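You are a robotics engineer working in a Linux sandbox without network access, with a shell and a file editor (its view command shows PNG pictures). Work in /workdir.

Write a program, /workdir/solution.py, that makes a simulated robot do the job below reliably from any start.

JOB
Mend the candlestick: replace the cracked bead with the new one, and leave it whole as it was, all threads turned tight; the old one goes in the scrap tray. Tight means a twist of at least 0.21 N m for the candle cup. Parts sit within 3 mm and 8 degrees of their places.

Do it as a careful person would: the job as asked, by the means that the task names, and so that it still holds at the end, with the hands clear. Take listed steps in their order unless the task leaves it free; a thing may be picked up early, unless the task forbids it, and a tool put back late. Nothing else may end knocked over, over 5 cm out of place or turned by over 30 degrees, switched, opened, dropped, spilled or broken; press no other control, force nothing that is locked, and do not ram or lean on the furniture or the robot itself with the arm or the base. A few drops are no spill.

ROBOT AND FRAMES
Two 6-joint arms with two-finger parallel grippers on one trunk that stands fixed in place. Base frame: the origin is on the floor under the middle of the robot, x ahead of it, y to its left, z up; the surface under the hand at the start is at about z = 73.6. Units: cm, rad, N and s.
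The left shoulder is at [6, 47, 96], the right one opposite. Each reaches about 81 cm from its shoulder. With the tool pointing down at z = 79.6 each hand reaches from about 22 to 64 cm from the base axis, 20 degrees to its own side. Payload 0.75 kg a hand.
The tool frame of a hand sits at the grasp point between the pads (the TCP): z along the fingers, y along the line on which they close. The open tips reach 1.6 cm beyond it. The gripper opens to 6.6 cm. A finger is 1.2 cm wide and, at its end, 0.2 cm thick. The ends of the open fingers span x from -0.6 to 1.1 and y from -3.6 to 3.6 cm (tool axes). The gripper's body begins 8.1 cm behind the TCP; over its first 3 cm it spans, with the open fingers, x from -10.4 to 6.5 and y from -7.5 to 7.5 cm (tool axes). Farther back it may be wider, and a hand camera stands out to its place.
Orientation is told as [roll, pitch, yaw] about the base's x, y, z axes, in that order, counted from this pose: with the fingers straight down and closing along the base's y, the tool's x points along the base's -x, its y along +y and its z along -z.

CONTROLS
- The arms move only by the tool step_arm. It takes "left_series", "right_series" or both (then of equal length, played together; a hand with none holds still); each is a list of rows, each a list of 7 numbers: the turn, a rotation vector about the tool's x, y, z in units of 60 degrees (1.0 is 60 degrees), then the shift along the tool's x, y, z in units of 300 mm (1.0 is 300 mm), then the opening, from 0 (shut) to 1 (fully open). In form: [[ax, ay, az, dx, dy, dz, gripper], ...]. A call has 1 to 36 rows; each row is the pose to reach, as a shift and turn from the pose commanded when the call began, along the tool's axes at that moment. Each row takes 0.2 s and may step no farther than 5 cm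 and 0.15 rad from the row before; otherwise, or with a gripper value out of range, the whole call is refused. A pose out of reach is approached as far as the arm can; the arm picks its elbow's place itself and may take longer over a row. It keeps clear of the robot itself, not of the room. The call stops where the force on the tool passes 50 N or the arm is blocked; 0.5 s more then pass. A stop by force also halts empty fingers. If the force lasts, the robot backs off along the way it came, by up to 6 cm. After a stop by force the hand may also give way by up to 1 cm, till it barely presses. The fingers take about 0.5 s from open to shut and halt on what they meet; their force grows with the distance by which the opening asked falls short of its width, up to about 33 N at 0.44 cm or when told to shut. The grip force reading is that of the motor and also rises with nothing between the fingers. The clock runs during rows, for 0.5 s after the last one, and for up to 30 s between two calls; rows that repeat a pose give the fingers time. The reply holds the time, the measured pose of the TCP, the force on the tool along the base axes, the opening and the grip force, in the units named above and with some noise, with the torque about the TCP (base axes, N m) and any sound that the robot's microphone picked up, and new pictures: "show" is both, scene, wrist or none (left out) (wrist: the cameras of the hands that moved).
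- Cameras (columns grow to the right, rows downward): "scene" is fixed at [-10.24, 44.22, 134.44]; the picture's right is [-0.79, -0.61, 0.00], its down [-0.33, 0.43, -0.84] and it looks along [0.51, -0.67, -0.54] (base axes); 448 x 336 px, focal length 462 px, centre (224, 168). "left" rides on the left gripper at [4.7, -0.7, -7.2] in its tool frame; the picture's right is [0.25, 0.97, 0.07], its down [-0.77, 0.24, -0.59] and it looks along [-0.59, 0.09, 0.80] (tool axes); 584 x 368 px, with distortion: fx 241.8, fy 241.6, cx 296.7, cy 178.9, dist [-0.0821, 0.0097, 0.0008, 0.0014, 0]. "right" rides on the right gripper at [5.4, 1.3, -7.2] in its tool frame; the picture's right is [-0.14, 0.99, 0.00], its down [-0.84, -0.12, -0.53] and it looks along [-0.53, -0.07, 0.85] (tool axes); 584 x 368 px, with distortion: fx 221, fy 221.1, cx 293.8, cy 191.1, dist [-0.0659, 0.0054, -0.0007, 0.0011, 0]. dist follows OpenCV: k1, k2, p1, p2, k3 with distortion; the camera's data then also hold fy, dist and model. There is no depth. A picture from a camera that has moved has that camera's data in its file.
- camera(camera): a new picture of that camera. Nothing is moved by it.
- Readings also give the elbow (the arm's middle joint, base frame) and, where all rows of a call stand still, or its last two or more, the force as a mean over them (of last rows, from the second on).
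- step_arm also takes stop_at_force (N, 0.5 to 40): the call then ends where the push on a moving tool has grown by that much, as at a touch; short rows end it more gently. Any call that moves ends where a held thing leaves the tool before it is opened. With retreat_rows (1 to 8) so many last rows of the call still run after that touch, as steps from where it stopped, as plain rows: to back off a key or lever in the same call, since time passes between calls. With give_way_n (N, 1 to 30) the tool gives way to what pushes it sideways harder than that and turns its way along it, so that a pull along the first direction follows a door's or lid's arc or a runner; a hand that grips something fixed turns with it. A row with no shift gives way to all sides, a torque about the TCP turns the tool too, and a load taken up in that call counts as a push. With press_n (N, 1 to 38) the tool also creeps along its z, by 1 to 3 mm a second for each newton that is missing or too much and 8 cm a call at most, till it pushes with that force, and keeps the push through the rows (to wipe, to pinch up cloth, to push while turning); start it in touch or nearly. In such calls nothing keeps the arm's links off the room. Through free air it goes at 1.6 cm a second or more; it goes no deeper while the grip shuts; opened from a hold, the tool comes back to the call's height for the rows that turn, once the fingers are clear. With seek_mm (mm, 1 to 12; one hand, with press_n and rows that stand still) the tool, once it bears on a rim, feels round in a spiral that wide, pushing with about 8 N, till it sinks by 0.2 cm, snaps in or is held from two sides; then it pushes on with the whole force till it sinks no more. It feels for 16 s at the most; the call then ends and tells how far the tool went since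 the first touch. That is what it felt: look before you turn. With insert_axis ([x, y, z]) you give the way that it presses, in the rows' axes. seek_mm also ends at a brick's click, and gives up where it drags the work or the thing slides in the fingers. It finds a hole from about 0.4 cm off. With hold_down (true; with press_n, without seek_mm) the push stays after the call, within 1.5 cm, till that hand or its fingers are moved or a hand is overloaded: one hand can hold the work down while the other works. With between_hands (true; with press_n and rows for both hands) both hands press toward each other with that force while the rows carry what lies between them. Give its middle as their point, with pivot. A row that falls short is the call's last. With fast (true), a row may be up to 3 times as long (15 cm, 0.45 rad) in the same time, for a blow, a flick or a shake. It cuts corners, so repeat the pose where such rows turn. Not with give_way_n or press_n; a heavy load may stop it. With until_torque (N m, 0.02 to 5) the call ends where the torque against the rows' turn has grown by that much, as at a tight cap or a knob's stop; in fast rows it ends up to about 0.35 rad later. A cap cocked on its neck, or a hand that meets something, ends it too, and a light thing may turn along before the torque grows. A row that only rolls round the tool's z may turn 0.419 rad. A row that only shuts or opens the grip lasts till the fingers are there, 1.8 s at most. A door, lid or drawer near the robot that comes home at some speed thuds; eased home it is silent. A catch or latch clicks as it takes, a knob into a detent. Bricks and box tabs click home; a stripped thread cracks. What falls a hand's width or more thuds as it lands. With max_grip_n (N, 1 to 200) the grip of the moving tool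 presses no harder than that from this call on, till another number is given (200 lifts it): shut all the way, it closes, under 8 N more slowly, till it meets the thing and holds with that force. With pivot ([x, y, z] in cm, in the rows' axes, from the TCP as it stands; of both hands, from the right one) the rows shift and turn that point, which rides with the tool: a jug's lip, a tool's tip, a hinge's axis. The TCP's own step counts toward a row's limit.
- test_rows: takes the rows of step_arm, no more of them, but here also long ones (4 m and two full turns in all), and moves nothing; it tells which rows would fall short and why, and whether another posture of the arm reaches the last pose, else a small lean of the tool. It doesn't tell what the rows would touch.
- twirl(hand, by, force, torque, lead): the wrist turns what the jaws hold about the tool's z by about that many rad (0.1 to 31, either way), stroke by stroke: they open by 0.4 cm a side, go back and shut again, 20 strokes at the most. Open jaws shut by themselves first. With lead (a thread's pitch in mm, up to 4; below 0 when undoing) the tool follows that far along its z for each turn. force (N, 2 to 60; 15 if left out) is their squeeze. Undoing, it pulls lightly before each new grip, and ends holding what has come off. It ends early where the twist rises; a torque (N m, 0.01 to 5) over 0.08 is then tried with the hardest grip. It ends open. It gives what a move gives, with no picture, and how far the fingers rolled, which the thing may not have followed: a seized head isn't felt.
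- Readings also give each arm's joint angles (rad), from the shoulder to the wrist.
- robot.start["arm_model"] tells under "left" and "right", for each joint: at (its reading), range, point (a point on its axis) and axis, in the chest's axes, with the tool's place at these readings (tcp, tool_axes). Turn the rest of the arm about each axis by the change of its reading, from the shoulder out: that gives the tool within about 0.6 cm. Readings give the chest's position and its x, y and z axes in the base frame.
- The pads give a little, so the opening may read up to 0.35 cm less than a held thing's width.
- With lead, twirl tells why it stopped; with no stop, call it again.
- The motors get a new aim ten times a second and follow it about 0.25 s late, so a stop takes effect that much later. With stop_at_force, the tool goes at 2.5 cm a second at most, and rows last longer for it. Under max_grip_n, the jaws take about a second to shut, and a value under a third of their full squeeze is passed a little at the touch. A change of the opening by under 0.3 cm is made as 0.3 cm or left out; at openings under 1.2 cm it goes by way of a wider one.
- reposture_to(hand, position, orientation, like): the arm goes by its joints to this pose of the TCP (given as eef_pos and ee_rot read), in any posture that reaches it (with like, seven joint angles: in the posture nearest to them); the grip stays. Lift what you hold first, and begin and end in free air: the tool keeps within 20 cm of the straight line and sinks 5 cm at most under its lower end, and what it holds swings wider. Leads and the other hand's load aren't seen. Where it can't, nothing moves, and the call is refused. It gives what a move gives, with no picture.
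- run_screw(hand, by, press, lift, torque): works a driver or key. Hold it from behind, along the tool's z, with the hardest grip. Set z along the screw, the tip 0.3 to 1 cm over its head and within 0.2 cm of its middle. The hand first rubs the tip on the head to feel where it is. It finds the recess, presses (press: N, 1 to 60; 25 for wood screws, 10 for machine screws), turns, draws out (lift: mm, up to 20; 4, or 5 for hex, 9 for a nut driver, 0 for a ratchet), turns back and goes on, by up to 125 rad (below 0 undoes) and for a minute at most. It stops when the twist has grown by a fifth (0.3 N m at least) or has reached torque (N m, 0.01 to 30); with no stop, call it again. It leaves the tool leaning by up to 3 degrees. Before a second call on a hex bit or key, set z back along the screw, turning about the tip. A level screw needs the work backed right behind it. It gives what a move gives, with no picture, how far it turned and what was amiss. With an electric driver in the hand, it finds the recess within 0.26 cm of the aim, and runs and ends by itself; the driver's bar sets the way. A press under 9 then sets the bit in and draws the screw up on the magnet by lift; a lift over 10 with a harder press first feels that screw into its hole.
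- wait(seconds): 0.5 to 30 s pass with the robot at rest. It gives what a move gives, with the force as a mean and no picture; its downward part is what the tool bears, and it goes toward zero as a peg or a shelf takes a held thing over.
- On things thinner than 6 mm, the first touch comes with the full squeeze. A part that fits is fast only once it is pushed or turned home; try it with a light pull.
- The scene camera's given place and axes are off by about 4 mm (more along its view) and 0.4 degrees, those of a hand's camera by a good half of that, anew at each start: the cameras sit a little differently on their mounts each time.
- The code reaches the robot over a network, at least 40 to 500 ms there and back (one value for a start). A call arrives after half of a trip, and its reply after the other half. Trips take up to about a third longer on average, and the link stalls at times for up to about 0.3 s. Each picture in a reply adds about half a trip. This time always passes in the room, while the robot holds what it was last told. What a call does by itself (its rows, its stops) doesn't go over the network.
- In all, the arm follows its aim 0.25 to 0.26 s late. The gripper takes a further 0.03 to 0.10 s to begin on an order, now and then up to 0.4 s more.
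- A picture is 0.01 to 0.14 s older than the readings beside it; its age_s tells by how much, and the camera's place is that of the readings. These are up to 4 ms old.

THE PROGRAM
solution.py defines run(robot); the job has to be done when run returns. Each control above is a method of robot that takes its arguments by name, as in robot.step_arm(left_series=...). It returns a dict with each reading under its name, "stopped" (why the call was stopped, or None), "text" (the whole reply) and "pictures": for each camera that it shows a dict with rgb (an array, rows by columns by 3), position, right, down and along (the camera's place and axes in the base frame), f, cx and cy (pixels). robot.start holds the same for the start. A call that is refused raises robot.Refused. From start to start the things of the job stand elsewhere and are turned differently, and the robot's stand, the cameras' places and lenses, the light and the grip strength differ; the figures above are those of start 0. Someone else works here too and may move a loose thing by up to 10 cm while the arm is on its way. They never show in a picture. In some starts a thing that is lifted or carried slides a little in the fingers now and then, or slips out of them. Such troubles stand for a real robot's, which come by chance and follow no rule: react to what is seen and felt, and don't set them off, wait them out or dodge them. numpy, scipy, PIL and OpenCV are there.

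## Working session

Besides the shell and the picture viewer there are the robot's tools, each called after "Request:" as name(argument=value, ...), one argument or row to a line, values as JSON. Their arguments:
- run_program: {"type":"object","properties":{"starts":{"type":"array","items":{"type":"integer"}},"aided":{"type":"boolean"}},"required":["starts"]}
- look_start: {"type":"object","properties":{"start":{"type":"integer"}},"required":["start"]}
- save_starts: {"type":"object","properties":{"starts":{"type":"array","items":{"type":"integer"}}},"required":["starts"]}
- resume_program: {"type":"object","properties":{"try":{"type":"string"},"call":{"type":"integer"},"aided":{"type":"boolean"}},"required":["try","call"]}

Start 0 reads:
clock: 0.0
left_eef_pos: [33.49, 11.54, 103.33]
left_ee_rot: [0.012, 0.011, -0.002]
left_contact_force: [0.4, 0.7, -0.9]
left_torque: [-0.03, -0.02, 0.01]
left_width: 6.59
left_finger_force: 0.1
left_joint angles: [0.911, 0.323, 0.0, 1.222, 0.0, 1.611, 0.909]
left_elbow: [15.3, 34.99, 122.51]
right_eef_pos: [36.44, -20.57, 101.74]
right_ee_rot: [-0.009, 0.009, 0.0]
right_contact_force: [0.4, 0.2, 0.9]
right_torque: [-0.01, 0.01, -0.02]
right_width: 6.59
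right_finger_force: 0.1
right_joint angles: [0.716, 0.162, 0.0, 1.504, 0.0, 1.487, 0.714]
right_elbow: [14.1, -40.0, 124.61]
chest position: [-0.0, 0.01, 95.99]
chest axes: [[1.0, -0.0004, 0.0], [0.0004, 1.0, 0.0], [0.0, 0.0, 1.0]]
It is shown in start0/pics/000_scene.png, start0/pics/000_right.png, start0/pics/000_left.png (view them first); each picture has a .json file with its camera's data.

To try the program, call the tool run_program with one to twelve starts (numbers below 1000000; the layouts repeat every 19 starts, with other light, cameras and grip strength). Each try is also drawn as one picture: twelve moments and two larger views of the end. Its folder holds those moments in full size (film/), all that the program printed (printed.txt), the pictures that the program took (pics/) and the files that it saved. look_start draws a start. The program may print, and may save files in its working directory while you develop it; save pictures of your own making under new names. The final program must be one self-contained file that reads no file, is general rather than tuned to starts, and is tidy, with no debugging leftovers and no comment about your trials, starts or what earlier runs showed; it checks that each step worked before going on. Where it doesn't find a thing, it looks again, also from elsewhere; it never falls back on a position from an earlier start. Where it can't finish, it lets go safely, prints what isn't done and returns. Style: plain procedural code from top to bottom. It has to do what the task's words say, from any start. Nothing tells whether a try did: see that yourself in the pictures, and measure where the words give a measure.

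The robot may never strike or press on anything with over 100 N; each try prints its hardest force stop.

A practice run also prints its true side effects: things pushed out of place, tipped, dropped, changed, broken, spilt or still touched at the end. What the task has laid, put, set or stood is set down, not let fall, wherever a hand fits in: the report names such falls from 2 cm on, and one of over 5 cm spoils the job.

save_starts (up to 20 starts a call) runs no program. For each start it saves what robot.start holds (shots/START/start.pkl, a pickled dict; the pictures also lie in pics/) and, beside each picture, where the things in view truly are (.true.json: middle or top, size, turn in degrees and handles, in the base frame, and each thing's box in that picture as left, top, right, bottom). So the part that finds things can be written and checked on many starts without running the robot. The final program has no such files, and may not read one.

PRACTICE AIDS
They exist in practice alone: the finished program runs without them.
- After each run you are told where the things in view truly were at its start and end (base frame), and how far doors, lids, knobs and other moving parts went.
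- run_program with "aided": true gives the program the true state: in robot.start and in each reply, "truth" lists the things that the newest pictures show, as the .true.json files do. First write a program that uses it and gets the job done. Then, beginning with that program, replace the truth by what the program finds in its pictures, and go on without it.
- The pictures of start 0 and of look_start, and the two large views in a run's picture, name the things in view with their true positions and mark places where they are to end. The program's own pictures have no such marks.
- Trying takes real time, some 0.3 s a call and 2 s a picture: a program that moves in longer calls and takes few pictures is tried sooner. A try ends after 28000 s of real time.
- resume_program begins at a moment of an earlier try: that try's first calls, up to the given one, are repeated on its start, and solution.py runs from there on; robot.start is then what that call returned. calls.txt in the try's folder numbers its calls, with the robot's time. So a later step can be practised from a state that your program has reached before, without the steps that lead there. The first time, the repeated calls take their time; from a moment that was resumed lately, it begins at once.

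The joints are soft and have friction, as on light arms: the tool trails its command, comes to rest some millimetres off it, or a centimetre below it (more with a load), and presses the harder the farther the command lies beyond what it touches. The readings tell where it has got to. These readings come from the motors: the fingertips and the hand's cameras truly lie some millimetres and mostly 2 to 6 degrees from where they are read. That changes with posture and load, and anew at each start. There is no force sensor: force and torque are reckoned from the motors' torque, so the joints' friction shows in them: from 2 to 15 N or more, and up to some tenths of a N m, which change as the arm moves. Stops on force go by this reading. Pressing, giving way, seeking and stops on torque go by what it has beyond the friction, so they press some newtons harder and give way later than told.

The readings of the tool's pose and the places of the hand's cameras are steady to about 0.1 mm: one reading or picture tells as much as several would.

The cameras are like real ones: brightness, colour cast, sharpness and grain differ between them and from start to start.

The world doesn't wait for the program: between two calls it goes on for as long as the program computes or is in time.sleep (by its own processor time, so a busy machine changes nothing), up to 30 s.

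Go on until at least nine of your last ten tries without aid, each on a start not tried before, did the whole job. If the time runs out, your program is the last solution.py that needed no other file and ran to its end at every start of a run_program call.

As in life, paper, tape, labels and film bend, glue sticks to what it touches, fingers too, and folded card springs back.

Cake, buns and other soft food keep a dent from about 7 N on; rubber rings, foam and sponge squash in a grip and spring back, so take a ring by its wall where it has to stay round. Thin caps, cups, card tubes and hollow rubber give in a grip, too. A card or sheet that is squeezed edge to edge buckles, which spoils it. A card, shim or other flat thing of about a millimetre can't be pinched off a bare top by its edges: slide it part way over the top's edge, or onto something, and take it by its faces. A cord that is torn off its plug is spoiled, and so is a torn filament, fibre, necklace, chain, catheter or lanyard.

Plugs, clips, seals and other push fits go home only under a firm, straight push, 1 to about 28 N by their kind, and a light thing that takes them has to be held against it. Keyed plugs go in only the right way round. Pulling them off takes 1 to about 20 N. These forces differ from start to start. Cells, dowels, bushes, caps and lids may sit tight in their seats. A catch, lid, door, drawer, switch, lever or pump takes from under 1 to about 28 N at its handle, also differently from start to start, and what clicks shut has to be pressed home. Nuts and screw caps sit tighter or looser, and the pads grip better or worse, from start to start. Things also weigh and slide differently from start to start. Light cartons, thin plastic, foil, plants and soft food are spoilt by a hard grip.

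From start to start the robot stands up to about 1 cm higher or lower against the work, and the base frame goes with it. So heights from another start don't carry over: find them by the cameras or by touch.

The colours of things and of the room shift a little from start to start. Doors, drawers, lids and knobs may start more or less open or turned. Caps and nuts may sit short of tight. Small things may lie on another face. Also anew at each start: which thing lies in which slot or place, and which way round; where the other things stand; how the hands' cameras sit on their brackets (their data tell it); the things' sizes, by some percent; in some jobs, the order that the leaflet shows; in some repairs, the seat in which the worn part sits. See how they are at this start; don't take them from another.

View /workdir/start0/pics/000_scene.png

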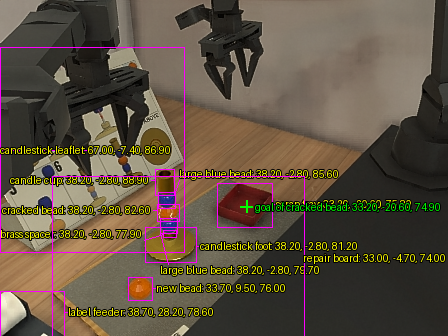

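View /workdir/start0/pics/000_right.png

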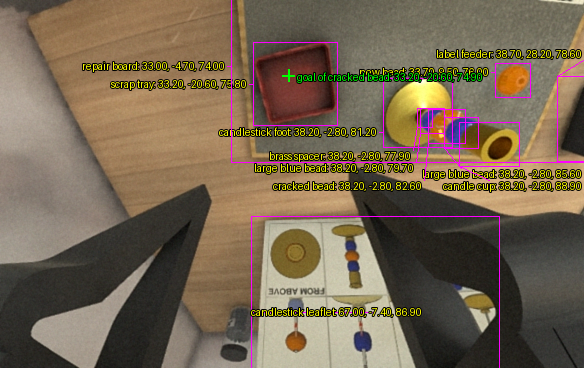

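View /workdir/start0/pics/000_left.png

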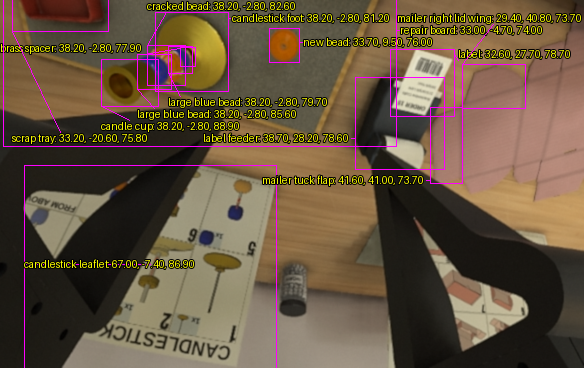

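```bash
cd /workdir; ls -laR . | head -50; for f in start0/pics/*.json; do echo $f; cat $f; echo; done; nproc; free -g; python3 -V; pip list 2>/dev/null
```

```text
.:
total 16
drwxr-xr-x  4 agent agent 4096 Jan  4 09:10 .
drwxr-xr-x 22 root  root  4096 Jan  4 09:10 ..
drwxr-xr-x  2 agent agent 4096 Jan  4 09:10 pics
drwxr-xr-x  3 agent agent 4096 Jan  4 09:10 start0

./pics:
total 8
drwxr-xr-x 2 agent agent 4096 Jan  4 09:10 .
drwxr-xr-x 4 agent agent 4096 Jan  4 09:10 ..

./start0:
total 12
drwxr-xr-x 3 agent agent 4096 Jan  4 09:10 .
drwxr-xr-x 4 agent agent 4096 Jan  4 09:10 ..
drwxr-xr-x 2 agent agent 4096 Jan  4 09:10 pics

./start0/pics:
total 836
drwxr-xr-x 2 agent agent   4096 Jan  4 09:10 .
drwxr-xr-x 3 agent agent   4096 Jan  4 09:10 ..
-rw-r--r-- 1 agent agent    274 Jan  1  1970 000_left.json
-rw-r--r-- 1 agent agent 269758 Jan  1  1970 000_left.png
-rw-r--r-- 1 agent agent    275 Jan  1  1970 000_right.json
-rw-r--r-- 1 agent agent 344408 Jan  1  1970 000_right.png
-rw-r--r-- 1 agent agent    197 Jan  1  1970 000_scene.json
-rw-r--r-- 1 agent agent 216479 Jan  1  1970 000_scene.png
start0/pics/000_left.json
{"position": [28.87, 10.75, 110.35], "right": [-0.2479, 0.967, -0.0592], "down": [0.7755, 0.2346, 0.5862], "along": [0.5807, 0.0994, -0.8081], "f": 241.8, "cx": 296.7, "cy": 178.9, "fy": 241.6, "dist": [-0.0821, 0.0097, 0.0008, 0.0014, 0], "model": "radial", "age_s": 0.045}
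start0/pics/000_right.json
{"position": [31.26, -19.31, 108.93], "right": [0.1369, 0.9905, -0.0103], "down": [0.8429, -0.111, 0.5267], "along": [0.5205, -0.0808, -0.85], "f": 221.0, "cx": 293.8, "cy": 191.1, "fy": 221.1, "dist": [-0.0659, 0.0054, -0.0007, 0.0011, 0], "model": "radial", "age_s": 0.022}
start0/pics/000_scene.json
{"position": [-10.24, 44.22, 134.44], "right": [-0.7949, -0.6067, 0.0], "down": [-0.3274, 0.429, -0.8419], "along": [0.5108, -0.6692, -0.5397], "f": 461.6, "cx": 224.0, "cy": 168.0, "age_s": 0.041}
2
               total        used        free      shared  buff/cache   available
Mem:               3           0           3           0           0           3
Swap:              0           0           0
Python 3.13.15
```

Request:
save_starts(
  starts=[0,1,2,3,4,5,6,7,8,9,10,11,12,13,14,15,16,17,18,19],
)

```text
shots/0: start.pkl, pics/000_scene.true.json, pics/000_right.true.json, pics/000_left.true.json
shots/1: start.pkl, pics/000_scene.true.json, pics/000_right.true.json, pics/000_left.true.json
shots/2: start.pkl, pics/000_scene.true.json, pics/000_right.true.json, pics/000_left.true.json
shots/3: start.pkl, pics/000_scene.true.json, pics/000_right.true.json, pics/000_left.true.json
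shots/4: start.pkl, pics/000_scene.true.json, pics/000_right.true.json, pics/000_left.true.json
shots/5: start.pkl, pics/000_scene.true.json, pics/000_right.true.json, pics/000_left.true.json
shots/6: start.pkl, pics/000_scene.true.json, pics/000_right.true.json, pics/000_left.true.json
shots/7: start.pkl, pics/000_scene.true.json, pics/000_right.true.json, pics/000_left.true.json
shots/8: start.pkl, pics/000_scene.true.json, pics/000_right.true.json, pics/000_left.true.json
shots/9: start.pkl, pics/000_scene.true.json, pics/000_right.true.json, pics/000_left.true.json
shots/10: start.pkl, pics/000_scene.true.json, pics/000_right.true.json, pics/000_left.true.json
shots/11: start.pkl, pics/000_scene.true.json, pics/000_right.true.json, pics/000_left.true.json
shots/12: start.pkl, pics/000_scene.true.json, pics/000_right.true.json, pics/000_left.true.json
shots/13: start.pkl, pics/000_scene.true.json, pics/000_right.true.json, pics/000_left.true.json
shots/14: start.pkl, pics/000_scene.true.json, pics/000_right.true.json, pics/000_left.true.json
shots/15: start.pkl, pics/000_scene.true.json, pics/000_right.true.json, pics/000_left.true.json
shots/16: start.pkl, pics/000_scene.true.json, pics/000_right.true.json, pics/000_left.true.json
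shots/17: start.pkl, pics/000_scene.true.json, pics/000_right.true.json, pics/000_left.true.json
shots/18: start.pkl, pics/000_scene.true.json, pics/000_right.true.json, pics/000_left.true.json
shots/19: start.pkl, pics/000_scene.true.json, pics/000_right.true.json, pics/000_left.true.json
```

```bash
cd /workdir; python3 -c "
import numpy, scipy, PIL, cv2
print(numpy.__version__, scipy.__version__, PIL.__version__, cv2.__version__)
try:
    import matplotlib; print(matplotlib.__version__)
except Exception as e: print(e)
"; which gcc g++ cc
```

```text
2.3.5 1.16.1 12.3.0 4.12.0
No module named 'matplotlib'which: no gcc in (/usr/local/sbin:/usr/local/bin:/usr/sbin:/usr/bin:/sbin:/bin)
which: no g++ in (/usr/local/sbin:/usr/local/bin:/usr/sbin:/usr/bin:/sbin:/bin)
which: no cc in (/usr/local/sbin:/usr/local/bin:/usr/sbin:/usr/bin:/sbin:/bin)
```

```bash
cd /workdir; ls shots/0 shots/0/pics; cat shots/0/pics/000_scene.true.json; echo; python3 -c "
import pickle
d=pickle.load(open('shots/0/start.pkl','rb'))
for k,v in d.items():
    if k=='pictures':
        for c,p in v.items():
            print(c,{a:(b if a!='rgb' else b.shape) for a,b in p.items()})
    else: print(k,':',v)
"
```

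```text
shots/0:
pics
start.pkl

shots/0/pics:
000_left.json
000_left.png
000_left.true.json
000_right.json
000_right.png
000_right.true.json
000_scene.json
000_scene.png
000_scene.true.json
{"time_s": 0.0, "things": [{"name": "candlestick foot", "centre": [38.2, -2.8, 81.2], "size": [9.8, 9.8, 13.5], "yaw": -94.0, "tilt": 0, "foot_top_z": [74.4, 88.0], "box": [145, 227, 196, 262]}, {"name": "brass spacer", "centre": [38.2, -2.8, 77.9], "size": [2.5, 2.5, 1.0], "yaw": -94.0, "tilt": 0, "foot_top_z": [77.4, 78.4], "box": [163, 230, 176, 237]}, {"name": "large blue bead", "centre": [38.2, -2.8, 79.7], "size": [3.1, 3.1, 2.7], "yaw": -94.0, "tilt": 0, "foot_top_z": [78.3, 81.1], "box": [160, 218, 177, 233]}, {"name": "new bead", "centre": [33.7, 9.5, 76.0], "size": [3.9, 3.9, 3.1], "yaw": -90.0, "tilt": 0, "foot_top_z": [74.4, 77.6], "box": [128, 277, 152, 300]}, {"name": "large blue bead", "centre": [38.2, -2.8, 85.6], "size": [3.1, 3.1, 2.7], "yaw": -94.0, "tilt": 0, "foot_top_z": [84.2, 87.0], "box": [158, 192, 175, 208]}, {"name": "candle cup", "centre": [38.2, -2.8, 88.9], "size": [3.0, 3.0, 3.9], "yaw": -94.0, "tilt": 0, "foot_top_z": [86.9, 90.9], "box": [155, 169, 174, 195]}, {"name": "cracked bead", "centre": [38.2, -2.8, 82.6], "size": [3.9, 3.9, 3.1], "yaw": -94.0, "tilt": 0, "foot_top_z": [81.1, 84.2], "box": [157, 204, 179, 221]}, {"name": "scrap tray", "top": [33.2, -20.6, 74.9], "size": [9.2, 8.0], "yaw": 98.0}, {"name": "scrap tray", "centre": [33.2, -20.6, 75.8], "size": [9.8, 8.6, 2.7], "yaw": 98.0, "tilt": 0, "foot_top_z": [74.4, 77.2], "box": [217, 183, 272, 227]}, {"name": "label", "centre": [32.6, 27.7, 78.7], "size": [5.0, 7.5, 0.0], "yaw": -85.0, "tilt": 0, "foot_top_z": [78.6, 78.7]}, {"name": "label feeder", "centre": [38.7, 28.2, 78.6], "size": [8.0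, 11.8, 9.8], "yaw": -85.0, "tilt": 0, "foot_top_z": [73.6, 83.5], "box": [0, 291, 64, 336]}, {"name": "repair board", "centre": [33.0, -4.7, 74.0], "size": [47.2, 24.5, 0.8], "yaw": -93.0, "tilt": 0, "foot_top_z": [73.6, 74.4], "box": [52, 176, 304, 336]}, {"name": "candlestick leaflet", "centre": [67.0, -7.4, 86.9], "size": [42.0, 19.3, 26.5], "yaw": -91.0, "tilt": 0, "foot_top_z": [73.6, 100.2], "box": [0, 47, 184, 252]}, {"name": "mailer right lid wing", "centre": [29.4, 40.8, 73.7], "handles": [[28.6, 38.9, 73.7]], "moves": "turns", "axis": [-0.6, 0.8, 0.0], "pivot": [30.9, 42.2, 73.7], "now": 0.0, "shut_open": [90.0, 0.0]}, {"name": "mailer tuck flap", "centre": [41.6, 41.0, 73.7], "handles": [[42.5, 39.7, 73.7]], "moves": "turns", "axis": [-0.8, -0.6, 0.0], "pivot": [40.1, 42.9, 73.7], "now": -0.0, "shut_open": [90.0, 0.0]}]}
stopped : None
text : clock: 0.0
left_eef_pos: [33.49, 11.54, 103.33]
left_ee_rot: [0.012, 0.011, -0.002]
left_contact_force: [0.4, 0.7, -0.9]
left_torque: [-0.03, -0.02, 0.01]
left_width: 6.59
left_finger_force: 0.1
left_joint angles: [0.911, 0.323, 0.0, 1.222, 0.0, 1.611, 0.909]
left_elbow: [15.3, 34.99, 122.51]
right_eef_pos: [36.44, -20.57, 101.74]
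right_ee_rot: [-0.009, 0.009, 0.0]
right_contact_force: [0.4, 0.2, 0.9]
right_torque: [-0.01, 0.01, -0.02]
right_width: 6.59
right_finger_force: 0.1
right_joint angles: [0.716, 0.162, 0.0, 1.504, 0.0, 1.487, 0.714]
right_elbow: [14.1, -40.0, 124.61]
chest position: [-0.0, 0.01, 95.99]
chest axes: [[1.0, -0.0004, 0.0], [0.0004, 1.0, 0.0], [0.0, 0.0, 1.0]]
clock : 0.0
left_eef_pos : [33.49, 11.54, 103.33]
left_ee_rot : [0.012, 0.011, -0.002]
left_contact_force : [0.4, 0.7, -0.9]
left_torque : [-0.03, -0.02, 0.01]
left_width : 6.59
left_finger_force : 0.1
left_joint angles : [0.911, 0.323, 0.0, 1.222, 0.0, 1.611, 0.909]
left_elbow : [15.3, 34.99, 122.51]
right_eef_pos : [36.44, -20.57, 101.74]
right_ee_rot : [-0.009, 0.009, 0.0]
right_contact_force : [0.4, 0.2, 0.9]
right_torque : [-0.01, 0.01, -0.02]
right_width : 6.59
right_finger_force : 0.1
right_joint angles : [0.716, 0.162, 0.0, 1.504, 0.0, 1.487, 0.714]
right_elbow : [14.1, -40.0, 124.61]
chest position : [-0.0, 0.01, 95.99]
chest axes : [[1.0, -0.0004, 0.0], [0.0004, 1.0, 0.0], [0.0, 0.0, 1.0]]
scene {'position': array([-10.24,  44.22, 134.44]), 'right': array([-0.7949, -0.6067,  0.    ]), 'down': array([-0.3274,  0.429 , -0.8419]), 'along': array([ 0.5108, -0.6692, -0.5397]), 'f': 461.6, 'cx': 224.0, 'cy': 168.0, 'age_s': 0.041, 'rgb': (336, 448, 3)}
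right {'position': array([ 31.26, -19.31, 108.93]), 'right': array([ 0.1369,  0.9905, -0.0103]), 'down': array([ 0.8429, -0.111 ,  0.5267]), 'along': array([ 0.5205, -0.0808, -0.85  ]), 'f': 221.0, 'cx': 293.8, 'cy': 191.1, 'fy': 221.1, 'dist': array([-0.0659,  0.0054, -0.0007,  0.0011,  0.    ]), 'model': 'radial', 'age_s': 0.022, 'rgb': (368, 584, 3)}
left {'position': array([ 28.87,  10.75, 110.35]), 'right': array([-0.2479,  0.967 , -0.0592]), 'down': array([0.7755, 0.2346, 0.5862]), 'along': array([ 0.5807,  0.0994, -0.8081]), 'f': 241.8, 'cx': 296.7, 'cy': 178.9, 'fy': 241.6, 'dist': array([-0.0821,  0.0097,  0.0008,  0.0014,  0.    ]), 'model': 'radial', 'age_s': 0.045, 'rgb': (368, 584, 3)}
arm_model : {'left': {'at': [0.91124, 0.32358, 0.00017, 1.22225, 0.0007, 1.61181, 0.90949], 'range': [[-3.05433, 3.05433], [-1.81514, 1.22173], [0.0, 0.0], [0.03491, 3.10669], [-3.05433, 3.05433], [-1.8326, 2.19911], [-3.05433, 3.05433]], 'point': [[6.0, 47.0, -4.81], [6.0, 47.0, 0.0], [6.0, 47.0, 0.0], [15.31, 35.0, 26.55], [27.56, 19.2, 27.05], [33.68, 11.3, 27.29], [33.57, 11.43, 16.82]], 'axis': [[0.0, 0.0, -1.0], [0.7903, 0.6128, 0.0], [0.0, 0.0, 0.0], [0.7903, 0.6128, 0.0], [-0.6126, 0.79, -0.0248], [0.7903, 0.6127, -0.0007], [0.0105, -0.0123, 0.9999]], 'slides': [False, False, False, False, False, False, False], 'tcp': [33.48, 11.54, 7.32], 'tool_axes': [[-1.0, 0.001, 0.0097], [0.0011, 0.9999, 0.0123], [-0.0097, 0.0123, -0.9999]]}, 'right': {'at': [0.71541, 0.16301, 0.0, 1.50517, -0.00035, 1.48737, 0.71419], 'range': [[-3.05433, 3.05433], [-1.81514, 1.22173], [0.0, 0.0], [0.03491, 3.10669], [-3.05433, 3.05433], [-1.8326, 2.19911], [-3.05433, 3.05433]], 'point': [[6.0, -47.0, -4.8], [6.0, -47.0, 0.0], [6.0, -47.0, 0.0], [14.11, -39.95, 28.64], [29.13, -26.89, 26.69], [36.64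, -20.37, 25.72], [36.54, -20.46, 15.25]], 'axis': [[0.0, 0.0, 1.0], [-0.656, 0.7548, 0.0], [0.0, 0.0, 0.0], [-0.656, 0.7548, 0.0], [0.7512, 0.6529, -0.0972], [-0.656, 0.7547, -0.0004], [-0.0102, -0.0094, -0.9999]], 'slides': [False, False, False, False, False, False, False], 'tcp': [36.45, -20.55, 5.75], 'tool_axes': [[-1.0, -0.0005, 0.0094], [-0.0006, 1.0, -0.0094], [-0.0094, -0.0094, -0.9999]]}}
```

```bash
cd /workdir; mkdir -p tmp; cat > tmp/mont.py <<'E'
import pickle,numpy as np,cv2
for cam in ['scene','left','right']:
  for g in range(0,20,6):
    ims=[]
    for s in range(g,min(g+6,20)):
        d=pickle.load(open(f'shots/{s}/start.pkl','rb'))
        im=np.ascontiguousarray(d['pictures'][cam]['rgb'][:,:,::-1]).astype(np.uint8)
        cv2.putText(im,str(s),(5,20),0,0.7,(0,255,255),2)
        ims.append(im)
    while len(ims)<6: ims.append(ims[0]*0)
    cv2.imwrite(f'tmp/m_{cam}_{g}.png',np.vstack([np.hstack(ims[:3]),np.hstack(ims[3:])]))
E
python3 tmp/mont.py
```

```text
(no output)
```

View /workdir/tmp/m_scene_0.png

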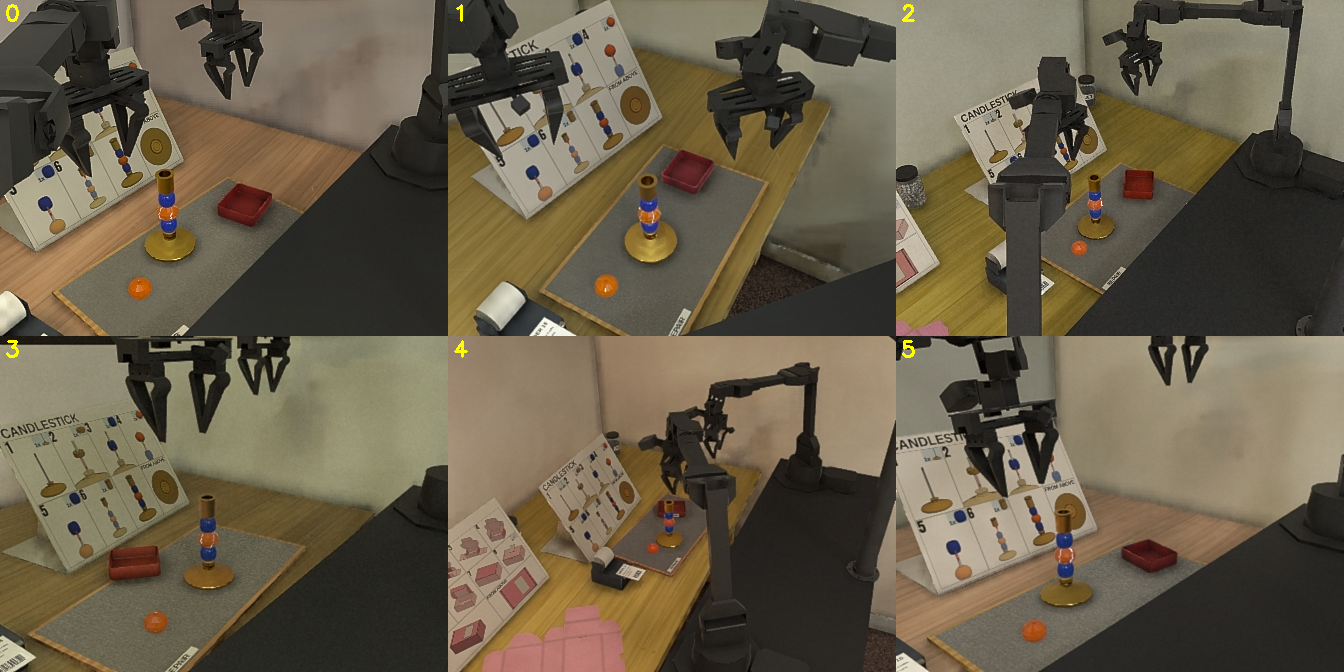

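View /workdir/tmp/m_scene_6.png

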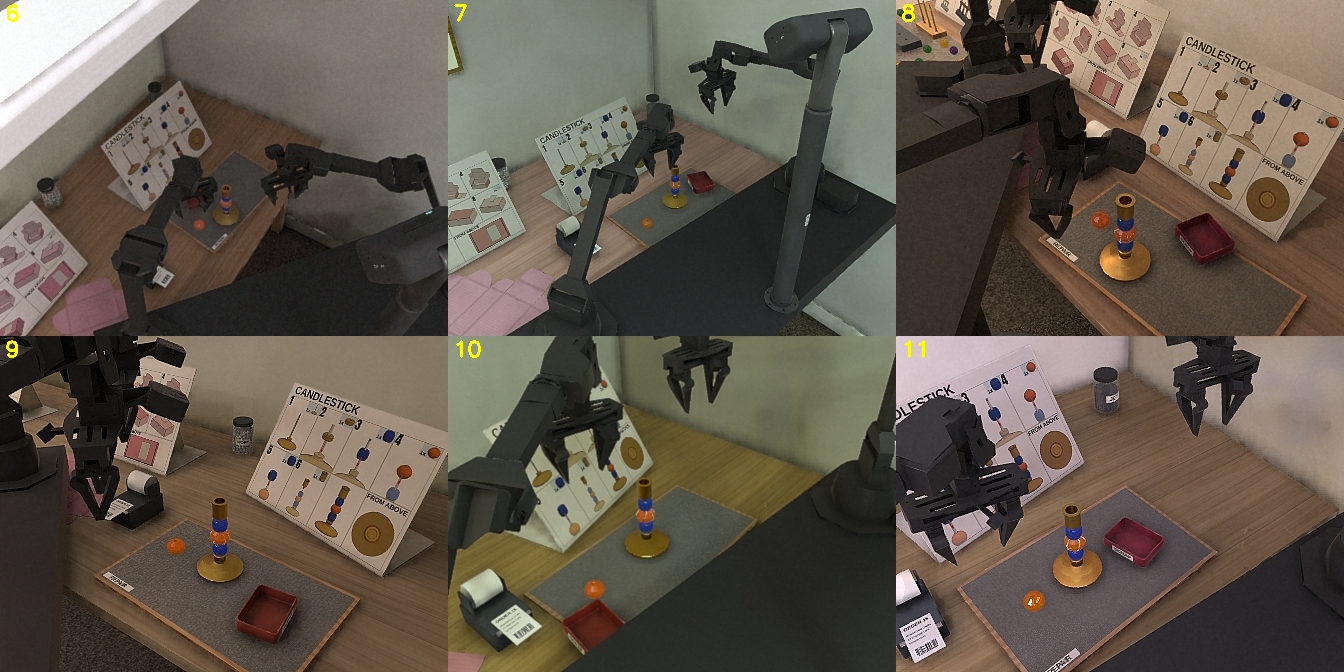

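View /workdir/tmp/m_scene_12.png

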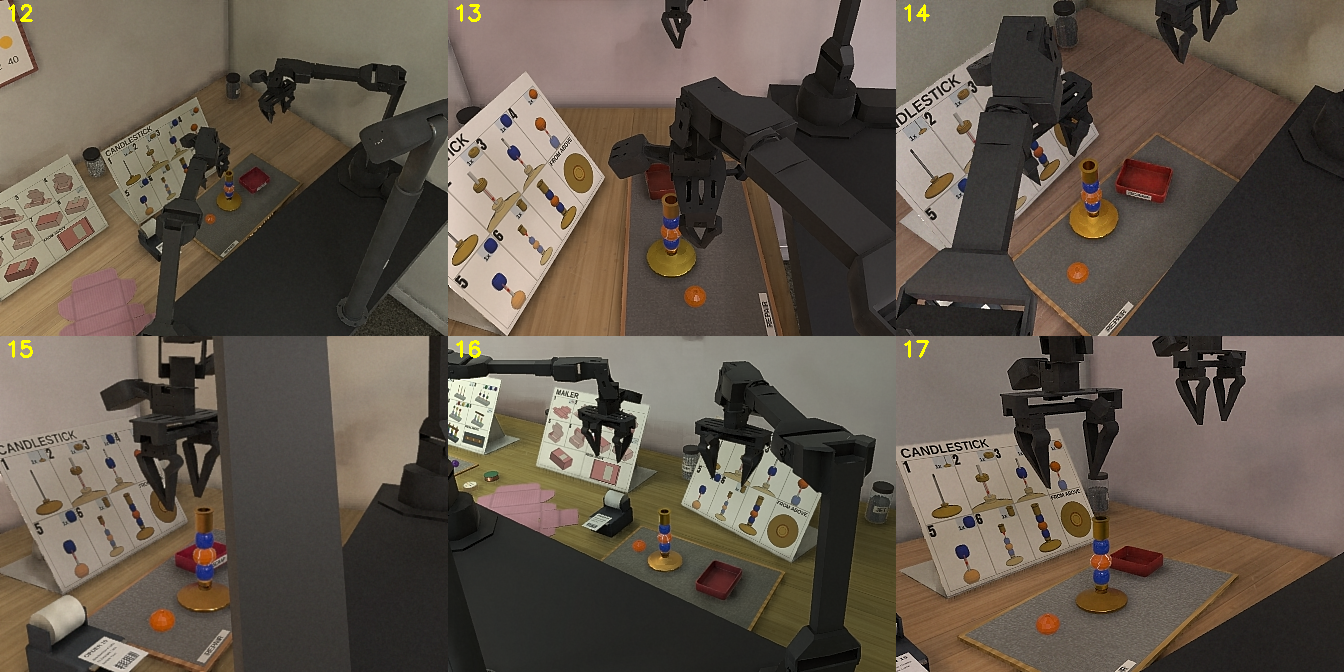

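```bash
cd /workdir; cat > tmp/tr.py <<'E'
import json,pickle
for s in range(20):
    seen={}
    for c in ['scene','left','right']:
        for t in json.load(open(f'shots/{s}/pics/000_{c}.true.json'))['things']:
            if 'centre' in t: seen[(t['name'],tuple(t['centre']))]=t
    d=pickle.load(open(f'shots/{s}/start.pkl','rb'))
    print('---',s,d['left_eef_pos'],d['right_eef_pos'],'scene',d['pictures']['scene']['position'])
    foot=[t for t in seen.values() if t['name']=='candlestick foot'][0]
    st=[t for t in seen.values() if abs(t['centre'][0]-foot['centre'][0])<.5 and abs(t['centre'][1]-foot['centre'][1])<.5]
    print('  ',foot['centre'][:2],' | '.join(f"{t['name']} {t['size'][0]} {t['foot_top_z']}" for t in sorted(st,key=lambda t:t['foot_top_z'][0])))
    print('  ',' | '.join(f"{t['name']} {t['centre']} {t.get('size')} y{t.get('yaw')} t{t.get('tilt')}" for t in seen.values() if t['name'] in('new bead','scrap tray','repair board','candlestick leaflet')))
    print('   others:',[ (t['name'],t['centre'][:2]) for t in seen.values() if t not in st and t['name'] not in('new bead','scrap tray','repair board','candlestick leaflet')][:4])
E
python3 tmp/tr.py
```

```text
--- 0 [33.49, 11.54, 103.33] [36.44, -20.57, 101.74] scene [-10.24  44.22 134.44]
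   [38.2, -2.8] candlestick foot 9.8 [74.4, 88.0] | brass spacer 2.5 [77.4, 78.4] | large blue bead 3.1 [78.3, 81.1] | cracked bead 3.9 [81.1, 84.2] | large blue bead 3.1 [84.2, 87.0] | candle cup 3.0 [86.9, 90.9]
   new bead [33.7, 9.5, 76.0] [3.9, 3.9, 3.1] y-90.0 t0 | scrap tray [33.2, -20.6, 75.8] [9.8, 8.6, 2.7] y98.0 t0 | repair board [33.0, -4.7, 74.0] [47.2, 24.5, 0.8] y-93.0 t0 | candlestick leaflet [67.0, -7.4, 86.9] [42.0, 19.3, 26.5] y-91.0 t0
   others: [('label', [32.6, 27.7]), ('label feeder', [38.7, 28.2]), ('mailer right lid wing', [29.4, 40.8]), ('mailer tuck flap', [41.6, 41.0])]
--- 1 [39.73, 28.95, 106.53] [35.25, -3.58, 99.67] scene [-10.72  26.87 145.99]
   [40.8, 12.3] candlestick foot 9.9 [75.0, 88.7] | brass spacer 2.6 [78.0, 79.0] | large blue bead 3.2 [79.0, 81.7] | cracked bead 4.0 [81.7, 84.9] | large blue bead 3.2 [84.9, 87.7] | candle cup 3.0 [87.7, 91.7]
   new bead [33.5, 22.7, 76.6] [4.0, 4.0, 3.2] y-58.0 t0 | repair board [42.3, 8.7, 74.6] [44.1, 26.4, 0.8] y-49.0 t0 | scrap tray [54.7, -0.9, 76.2] [9.3, 8.3, 2.4] y131.0 t0 | candlestick leaflet [73.9, 20.3, 87.5] [42.0, 19.3, 26.5] y-60.0 t0
   others: [('label', [25.3, 32.7]), ('label feeder', [30.0, 36.8])]
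--- 2 [34.92, 5.98, 103.72] [41.29, -32.88, 103.47] scene [-19.72  62.01 158.35]
   [36.8, -6.0] candlestick foot 9.7 [74.5, 88.0] | brass spacer 2.5 [77.4, 78.4] | large blue bead 3.1 [78.4, 81.1] | cracked bead 3.9 [81.1, 84.3] | large blue bead 3.1 [84.3, 87.0] | candle cup 3.0 [87.0, 90.9]
   new bead [34.5, 3.5, 76.1] [3.9, 3.9, 3.1] y-80.0 t0 | scrap tray [36.9, -26.2, 75.9] [10.4, 8.6, 2.8] y121.0 t0 | repair board [35.0, -11.7, 74.1] [44.5, 27.7, 0.8] y-89.0 t0 | candlestick leaflet [67.4, -16.6, 87.0] [42.0, 19.3, 26.5] y-93.0 t0
   others: [('label', [34.2, 19.1]), ('label feeder', [40.4, 18.9]), ('mailer right inner wall', [28.0, 32.6]), ('mailer right wall top', [28.2, 35.5])]
--- 3 [28.88, 2.96, 105.99] [44.32, -38.71, 105.55] scene [ -9.45  43.79 117.16]
   [38.5, -13.0] candlestick foot 9.3 [74.3, 87.1] | brass spacer 2.4 [77.1, 78.0] | large blue bead 3.0 [78.0, 80.6] | cracked bead 3.7 [80.6, 83.6] | large blue bead 3.0 [83.6, 86.2] | candle cup 2.8 [86.2, 89.9]
   new bead [34.7, 4.0, 75.8] [3.7, 3.7, 3.0] y-70.0 t0 | repair board [40.1, -9.4, 73.9] [48.9, 25.5, 0.8] y-83.0 t0 | scrap tray [51.6, -7.0, 75.6] [9.3, 8.0, 2.7] y49.0 t0 | candlestick leaflet [73.6, -17.8, 86.7] [42.0, 19.3, 26.5] y-81.0 t0
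   others: [('label', [42.1, 23.6]), ('label feeder', [48.3, 23.9])]
--- 4 [34.1, 9.87, 104.56] [31.48, -16.22, 104.47] scene [-12.65 113.99 172.7 ]
   [41.7, -1.6] candlestick foot 9.4 [73.9, 86.9] | brass spacer 2.4 [76.7, 77.7] | large blue bead 3.0 [77.6, 80.3] | cracked bead 3.8 [80.3, 83.3] | large blue bead 3.0 [83.3, 85.9] | candle cup 2.9 [85.9, 89.7]
   new bead [43.9, 6.6, 75.4] [3.8, 3.8, 3.0] y-81.0 t0 | scrap tray [48.3, -18.0, 75.1] [10.6, 8.6, 2.4] y-155.0 t0 | repair board [44.8, -7.4, 73.5] [43.4, 25.3, 0.8] y-93.0 t0 | candlestick leaflet [71.6, -0.3, 86.3] [42.0, 19.3, 26.5] y-86.0 t0
   others: [('label', [43.3, 22.7]), ('label feeder', [49.5, 22.9]), ('mailer right front ear', [40.4, 40.5])]
--- 5 [35.29, 2.73, 98.25] [37.23, -37.25, 110.95] scene [-14.44  39.87 114.42]
   [39.5, -8.2] candlestick foot 9.2 [74.4, 87.2] | brass spacer 2.4 [77.2, 78.1] | large blue bead 3.0 [78.1, 80.7] | cracked bead 3.7 [80.7, 83.6] | large blue bead 3.0 [83.6, 86.2] | candle cup 2.8 [86.2, 89.9]
   new bead [33.1, 4.0, 75.9] [3.7, 3.7, 3.0] y-80.0 t0 | repair board [33.1, -11.0, 74.0] [49.7, 27.3, 0.8] y-88.0 t0 | scrap tray [36.9, -28.8, 75.7] [9.4, 7.9, 2.6] y-11.0 t0 | candlestick leaflet [67.2, -14.4, 86.8] [42.0, 19.3, 26.5] y-89.0 t0
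   others: [('label', [34.5, 22.8]), ('label feeder', [40.7, 23.2]), ('mailer right inner wall', [36.4, 38.8])]
--- 6 [35.2, 22.6, 101.57] [28.79, -3.36, 103.88] scene [-40.42  41.86 216.29]
   [47.3, 8.2] candlestick foot 9.7 [74.4, 87.8] | brass spacer 2.5 [77.3, 78.3] | large blue bead 3.1 [78.3, 81.0] | cracked bead 3.9 [81.0, 84.1] | large blue bead 3.1 [84.1, 86.8] | candle cup 3.0 [86.8, 90.7]
   new bead [45.9, 19.0, 75.9] [3.9, 3.9, 3.1] y-54.0 t0 | scrap tray [59.2, 16.6, 75.7] [10.3, 7.5, 2.6] y1.0 t0 | repair board [55.1, 5.6, 74.0] [42.6, 24.5, 0.7] y-59.0 t0
   others: [('label', [30.2, 37.3]), ('label feeder', [35.0, 41.2]), ('mailer right lid wing', [28.7, 50.7]), ('mailer right inner wall', [13.3, 42.9])]
--- 7 [28.98, -1.65, 99.54] [31.21, -27.78, 111.04] scene [-61.3   73.88 183.  ]
   [36.0, -12.9] candlestick foot 9.3 [75.6, 88.5] | brass spacer 2.4 [78.4, 79.3] | large blue bead 3.0 [79.3, 81.9] | cracked bead 3.7 [81.9, 84.9] | large blue bead 3.0 [84.9, 87.5] | candle cup 2.8 [87.5, 91.2]
   new bead [32.2, 3.4, 77.1] [3.7, 3.7, 3.0] y-81.0 t0 | repair board [33.7, -11.6, 75.2] [43.4, 27.7, 0.8] y-87.0 t0 | scrap tray [36.9, -26.5, 77.0] [9.8, 8.0, 2.7] y159.0 t0 | candlestick leaflet [66.3, -0.4, 88.1] [42.0, 19.3, 26.5] y-82.0 t0
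   others: [('label', [33.8, 25.8]), ('label feeder', [40.0, 26.3])]
--- 8 [26.25, 12.43, 108.7] [33.35, -11.76, 99.01] scene [ 43.59 -56.65 146.27]
   [42.0, -0.8] candlestick foot 9.9 [74.3, 88.0] | brass spacer 2.6 [77.3, 78.3] | large blue bead 3.2 [78.3, 81.0] | cracked bead 4.0 [81.0, 84.2] | large blue bead 3.2 [84.2, 87.0] | candle cup 3.0 [87.0, 90.9]
   new bead [36.7, 8.3, 75.9] [4.0, 4.0, 3.2] y-37.0 t0 | repair board [49.7, -1.5, 73.9] [46.3, 24.4, 0.8] y-40.0 t0 | scrap tray [57.6, 4.6, 75.6] [9.6, 8.2, 2.6] y-61.0 t0
   others: [('label', [28.0, 24.3]), ('label feeder', [32.4, 28.7]), ('mailer right inner wall', [18.0, 23.1]), ('mailer right wall top', [16.1, 25.2])]
--- 9 [32.05, 15.22, 105.09] [27.67, -8.81, 105.44] scene [ 29.62 -61.48 134.36]
   [47.6, 8.5] candlestick foot 9.4 [75.6, 88.7] | brass spacer 2.4 [78.5, 79.4] | large blue bead 3.0 [79.4, 82.0] | cracked bead 3.8 [82.0, 85.1] | large blue bead 3.0 [85.1, 87.7] | candle cup 2.9 [87.7, 91.5]
   new bead [40.1, 16.0, 77.2] [3.8, 3.8, 3.0] y-58.0 t0 | repair board [46.9, 3.1, 75.2] [43.6, 27.2, 0.9] y-54.0 t0 | scrap tray [52.1, -6.9, 76.9] [10.3, 7.6, 2.6] y48.0 t0
   others: [('label', [28.4, 29.8]), ('label feeder', [33.2, 33.8]), ('mailer right inner wall', [26.1, 39.4]), ('mailer right front ear', [16.6, 36.1])]
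--- 10 [35.34, 2.65, 102.0] [33.95, -24.49, 106.34] scene [-21.98  39.12 142.15]
   [37.2, -12.5] candlestick foot 9.8 [74.9, 88.5] | brass spacer 2.6 [77.8, 78.8] | large blue bead 3.1 [78.8, 81.6] | cracked bead 3.9 [81.6, 84.7] | large blue bead 3.1 [84.7, 87.4] | candle cup 3.0 [87.4, 91.4]
   new bead [33.2, 5.0, 76.5] [3.9, 3.9, 3.1] y-84.0 t0 | scrap tray [25.1, 10.8, 76.3] [10.0, 8.3, 2.8] y177.0 t0 | repair board [34.4, -11.4, 74.5] [49.7, 24.7, 0.8] y-83.0 t0 | candlestick leaflet [64.5, -14.9, 87.3] [42.0, 19.3, 26.5] y-71.0 t0
   others: [('label', [34.0, 20.8]), ('label feeder', [40.1, 21.4]), ('mailer right inner wall', [37.9, 31.5]), ('mailer right front ear', [27.8, 32.0])]
--- 11 [34.84, 6.26, 98.89] [35.25, -35.23, 102.97] scene [ -9.83  13.33 145.67]
   [41.0, -11.0] candlestick foot 9.7 [74.5, 87.9] | brass spacer 2.5 [77.4, 78.3] | large blue bead 3.1 [78.3, 81.1] | cracked bead 3.9 [81.1, 84.2] | large blue bead 3.1 [84.2, 86.9] | candle cup 3.0 [86.9, 90.8]
   new bead [38.0, -0.3, 76.0] [3.9, 3.9, 3.1] y-86.0 t0 | scrap tray [39.7, -23.6, 75.7] [10.3, 7.6, 2.6] y-161.0 t0 | repair board [39.6, -13.3, 74.1] [43.8, 27.8, 0.8] y-82.0 t0
   others: [('label', [40.1, 18.4]), ('label feeder', [46.3, 18.6]), ('mailer right lid wing', [40.1, 30.5]), ('mailer right back ear', [32.8, 33.9])]
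--- 12 [35.21, 2.79, 98.36] [36.06, -29.77, 104.9] scene [-37.26  66.01 210.55]
   [37.9, -8.3] candlestick foot 9.4 [74.4, 87.4] | brass spacer 2.4 [77.2, 78.1] | large blue bead 3.0 [78.1, 80.8] | cracked bead 3.8 [80.8, 83.8] | large blue bead 3.0 [83.8, 86.4] | candle cup 2.9 [86.4, 90.2]
   new bead [36.2, 2.8, 75.9] [3.8, 3.8, 3.0] y-100.0 t0 | repair board [35.6, -11.0, 74.0] [46.4, 26.0, 0.9] y-86.0 t0 | scrap tray [37.6, -21.7, 75.7] [9.6, 8.1, 2.5] y-93.0 t0 | candlestick leaflet [62.5, 0.6, 86.8] [42.0, 19.3, 26.5] y-92.0 t0
   others: [('label', [35.3, 22.4]), ('label feeder', [41.5, 22.4]), ('mailer right lid wing', [36.0, 39.5])]
--- 13 [35.11, 4.24, 98.29] [41.0, -36.81, 107.64] scene [ 35.47  45.82 144.18]
   [40.1, -7.8] candlestick foot 9.7 [73.8, 87.3] | brass spacer 2.5 [76.8, 77.7] | large blue bead 3.1 [77.7, 80.4] | cracked bead 3.9 [80.4, 83.6] | large blue bead 3.1 [83.6, 86.3] | candle cup 3.0 [86.3, 90.2]
   new bead [35.0, 1.5, 75.4] [3.9, 3.9, 3.1] y-74.0 t0 | repair board [36.3, -13.9, 73.5] [48.9, 27.8, 0.7] y-83.0 t0 | scrap tray [43.6, -28.7, 75.2] [9.5, 7.8, 2.7] y106.0 t0
   others: [('label', [35.2, 23.6]), ('label feeder', [41.4, 24.0]), ('mailer right lid wing', [35.9, 34.8]), ('mailer right inner wall', [18.9, 31.6])]
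--- 14 [35.14, 4.37, 103.43] [28.73, -20.83, 111.79] scene [  0.7   31.   151.47]
   [37.9, -6.0] candlestick foot 9.7 [74.7, 88.2] | brass spacer 2.5 [77.6, 78.6] | large blue bead 3.1 [78.6, 81.3] | cracked bead 3.9 [81.3, 84.4] | large blue bead 3.1 [84.4, 87.1] | candle cup 3.0 [87.1, 91.0]
   new bead [31.9, 5.4, 76.2] [3.9, 3.9, 3.1] y-78.0 t0 | repair board [31.2, -10.3, 74.3] [45.7, 24.5, 0.8] y-93.0 t0 | candlestick leaflet [60.6, -3.3, 87.1] [42.0, 19.3, 26.5] y-86.0 t0 | scrap tray [35.3, -19.1, 76.0] [10.5, 7.9, 2.6] y-160.0 t0
   others: [('label', [35.5, 22.6]), ('label feeder', [41.7, 22.4]), ('mailer right lid wing', [37.0, 32.9]), ('mailer tuck flap', [49.2, 32.4])]
--- 15 [33.87, 10.32, 98.54] [37.94, -23.21, 101.8] scene [  3.82  58.88 116.  ]
   [38.8, -4.7] candlestick foot 9.9 [73.8, 87.6] | brass spacer 2.6 [76.8, 77.8] | large blue bead 3.2 [77.8, 80.6] | cracked bead 4.0 [80.6, 83.7] | large blue bead 3.2 [83.7, 86.5] | candle cup 3.0 [86.5, 90.5]
   new bead [40.3, 6.7, 75.4] [4.0, 4.0, 3.2] y-78.0 t0 | scrap tray [45.8, -17.1, 75.2] [10.2, 7.7, 2.8] y-101.0 t0 | repair board [41.9, -11.6, 73.4] [48.6, 24.5, 0.8] y-89.0 t0
   others: [('label', [39.1, 19.6]), ('label feeder', [45.3, 19.5]), ('mailer right inner wall', [43.8, 34.4]), ('mailer right front ear', [34.1, 37.0])]
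--- 16 [31.81, 15.7, 103.62] [31.25, -16.64, 107.33] scene [-44.47 -55.48 149.1 ]
   [35.8, 1.9] candlestick foot 9.2 [74.3, 87.1] | brass spacer 2.4 [77.1, 78.0] | large blue bead 3.0 [78.0, 80.6] | cracked bead 3.7 [80.6, 83.6] | large blue bead 3.0 [83.6, 86.1] | candle cup 2.8 [86.1, 89.8]
   new bead [35.9, 10.7, 75.8] [3.7, 3.7, 3.0] y-94.0 t0 | scrap tray [36.3, -14.1, 75.5] [10.8, 8.1, 2.4] y-175.0 t0 | repair board [34.6, -4.9, 73.9] [44.2, 27.8, 0.8] y-85.0 t0
   others: [('label', [35.3, 25.2]), ('label feeder', [41.5, 25.7]), ('mailer right front ear', [28.0, 38.9]), ('mailer right inner wall', [38.0, 39.9])]
--- 17 [34.7, 7.2, 102.3] [34.95, -22.98, 108.11] scene [-12.25  40.5  114.01]
   [44.5, -7.1] candlestick foot 9.2 [75.3, 88.1] | brass spacer 2.4 [78.1, 79.0] | large blue bead 3.0 [79.0, 81.6] | cracked bead 3.7 [81.6, 84.6] | large blue bead 3.0 [84.6, 87.2] | candle cup 2.8 [87.2, 90.8]
   new bead [42.3, 5.6, 76.8] [3.7, 3.7, 3.0] y-87.0 t0 | repair board [43.0, -9.4, 74.9] [46.7, 28.1, 0.8] y-76.0 t0 | scrap tray [51.5, -22.4, 76.7] [9.4, 7.6, 2.7] y15.0 t0
   others: [('label', [40.5, 27.7]), ('label feeder', [46.7, 28.1]), ('mailer right lid wing', [42.2, 40.1])]
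--- 18 [35.4, 1.05, 97.84] [41.82, -31.67, 101.79] scene [-54.72 116.68 226.21]
   [37.4, -9.7] candlestick foot 9.4 [73.9, 87.0] | brass spacer 2.4 [76.8, 77.7] | large blue bead 3.0 [77.7, 80.3] | cracked bead 3.8 [80.3, 83.3] | large blue bead 3.0 [83.3, 86.0] | candle cup 2.9 [86.0, 89.7]
   new bead [37.9, 0.6, 75.4] [3.8, 3.8, 3.0] y-106.0 t0 | scrap tray [40.8, -29.5, 75.3] [10.2, 7.7, 2.7] y-8.0 t0 | repair board [37.7, -15.8, 73.5] [46.3, 27.4, 0.9] y-88.0 t0 | candlestick leaflet [66.3, -0.7, 86.4] [42.0, 19.3, 26.5] y-84.0 t0
   others: [('label', [39.6, 20.2]), ('label feeder', [45.8, 20.1]), ('mailer right inner wall', [35.2, 28.4]), ('mailer right wall top', [35.3, 31.3])]
--- 19 [34.59, 7.43, 98.93] [34.83, -23.23, 106.93] scene [ 21.62  65.41 120.29]
   [38.2, -2.8] candlestick foot 9.8 [74.4, 88.0] | brass spacer 2.5 [77.4, 78.4] | large blue bead 3.1 [78.3, 81.1] | cracked bead 3.9 [81.1, 84.2] | large blue bead 3.1 [84.2, 86.9] | candle cup 3.0 [86.9, 90.9]
   new bead [33.7, 9.5, 76.0] [3.9, 3.9, 3.1] y-90.0 t0 | repair board [33.0, -4.7, 74.0] [47.2, 24.5, 0.8] y-93.0 t0 | scrap tray [33.2, -20.6, 75.8] [9.8, 8.6, 2.7] y98.0 t0 | candlestick leaflet [67.0, -7.4, 86.9] [42.0, 19.3, 26.5] y-91.0 t0
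   others: [('label', [32.6, 27.7]), ('label feeder', [38.7, 28.2]), ('mailer right lid wing', [29.4, 40.8]), ('mailer tuck flap', [41.6, 41.0])]
```

```bash
cd /workdir; cat > tmp/z.py <<'E'
import pickle,numpy as np,cv2
def L(s,c): return np.ascontiguousarray(pickle.load(open(f'shots/{s}/start.pkl','rb'))['pictures'][c]['rgb'][:,:,::-1]).astype(np.uint8)
a=L(9,'scene')[40:260,150:448]
cv2.imwrite('tmp/z.png',cv2.resize(a,None,fx=4,fy=4,interpolation=cv2.INTER_CUBIC))
E
python3 tmp/z.py
```

```text
(no output)
```

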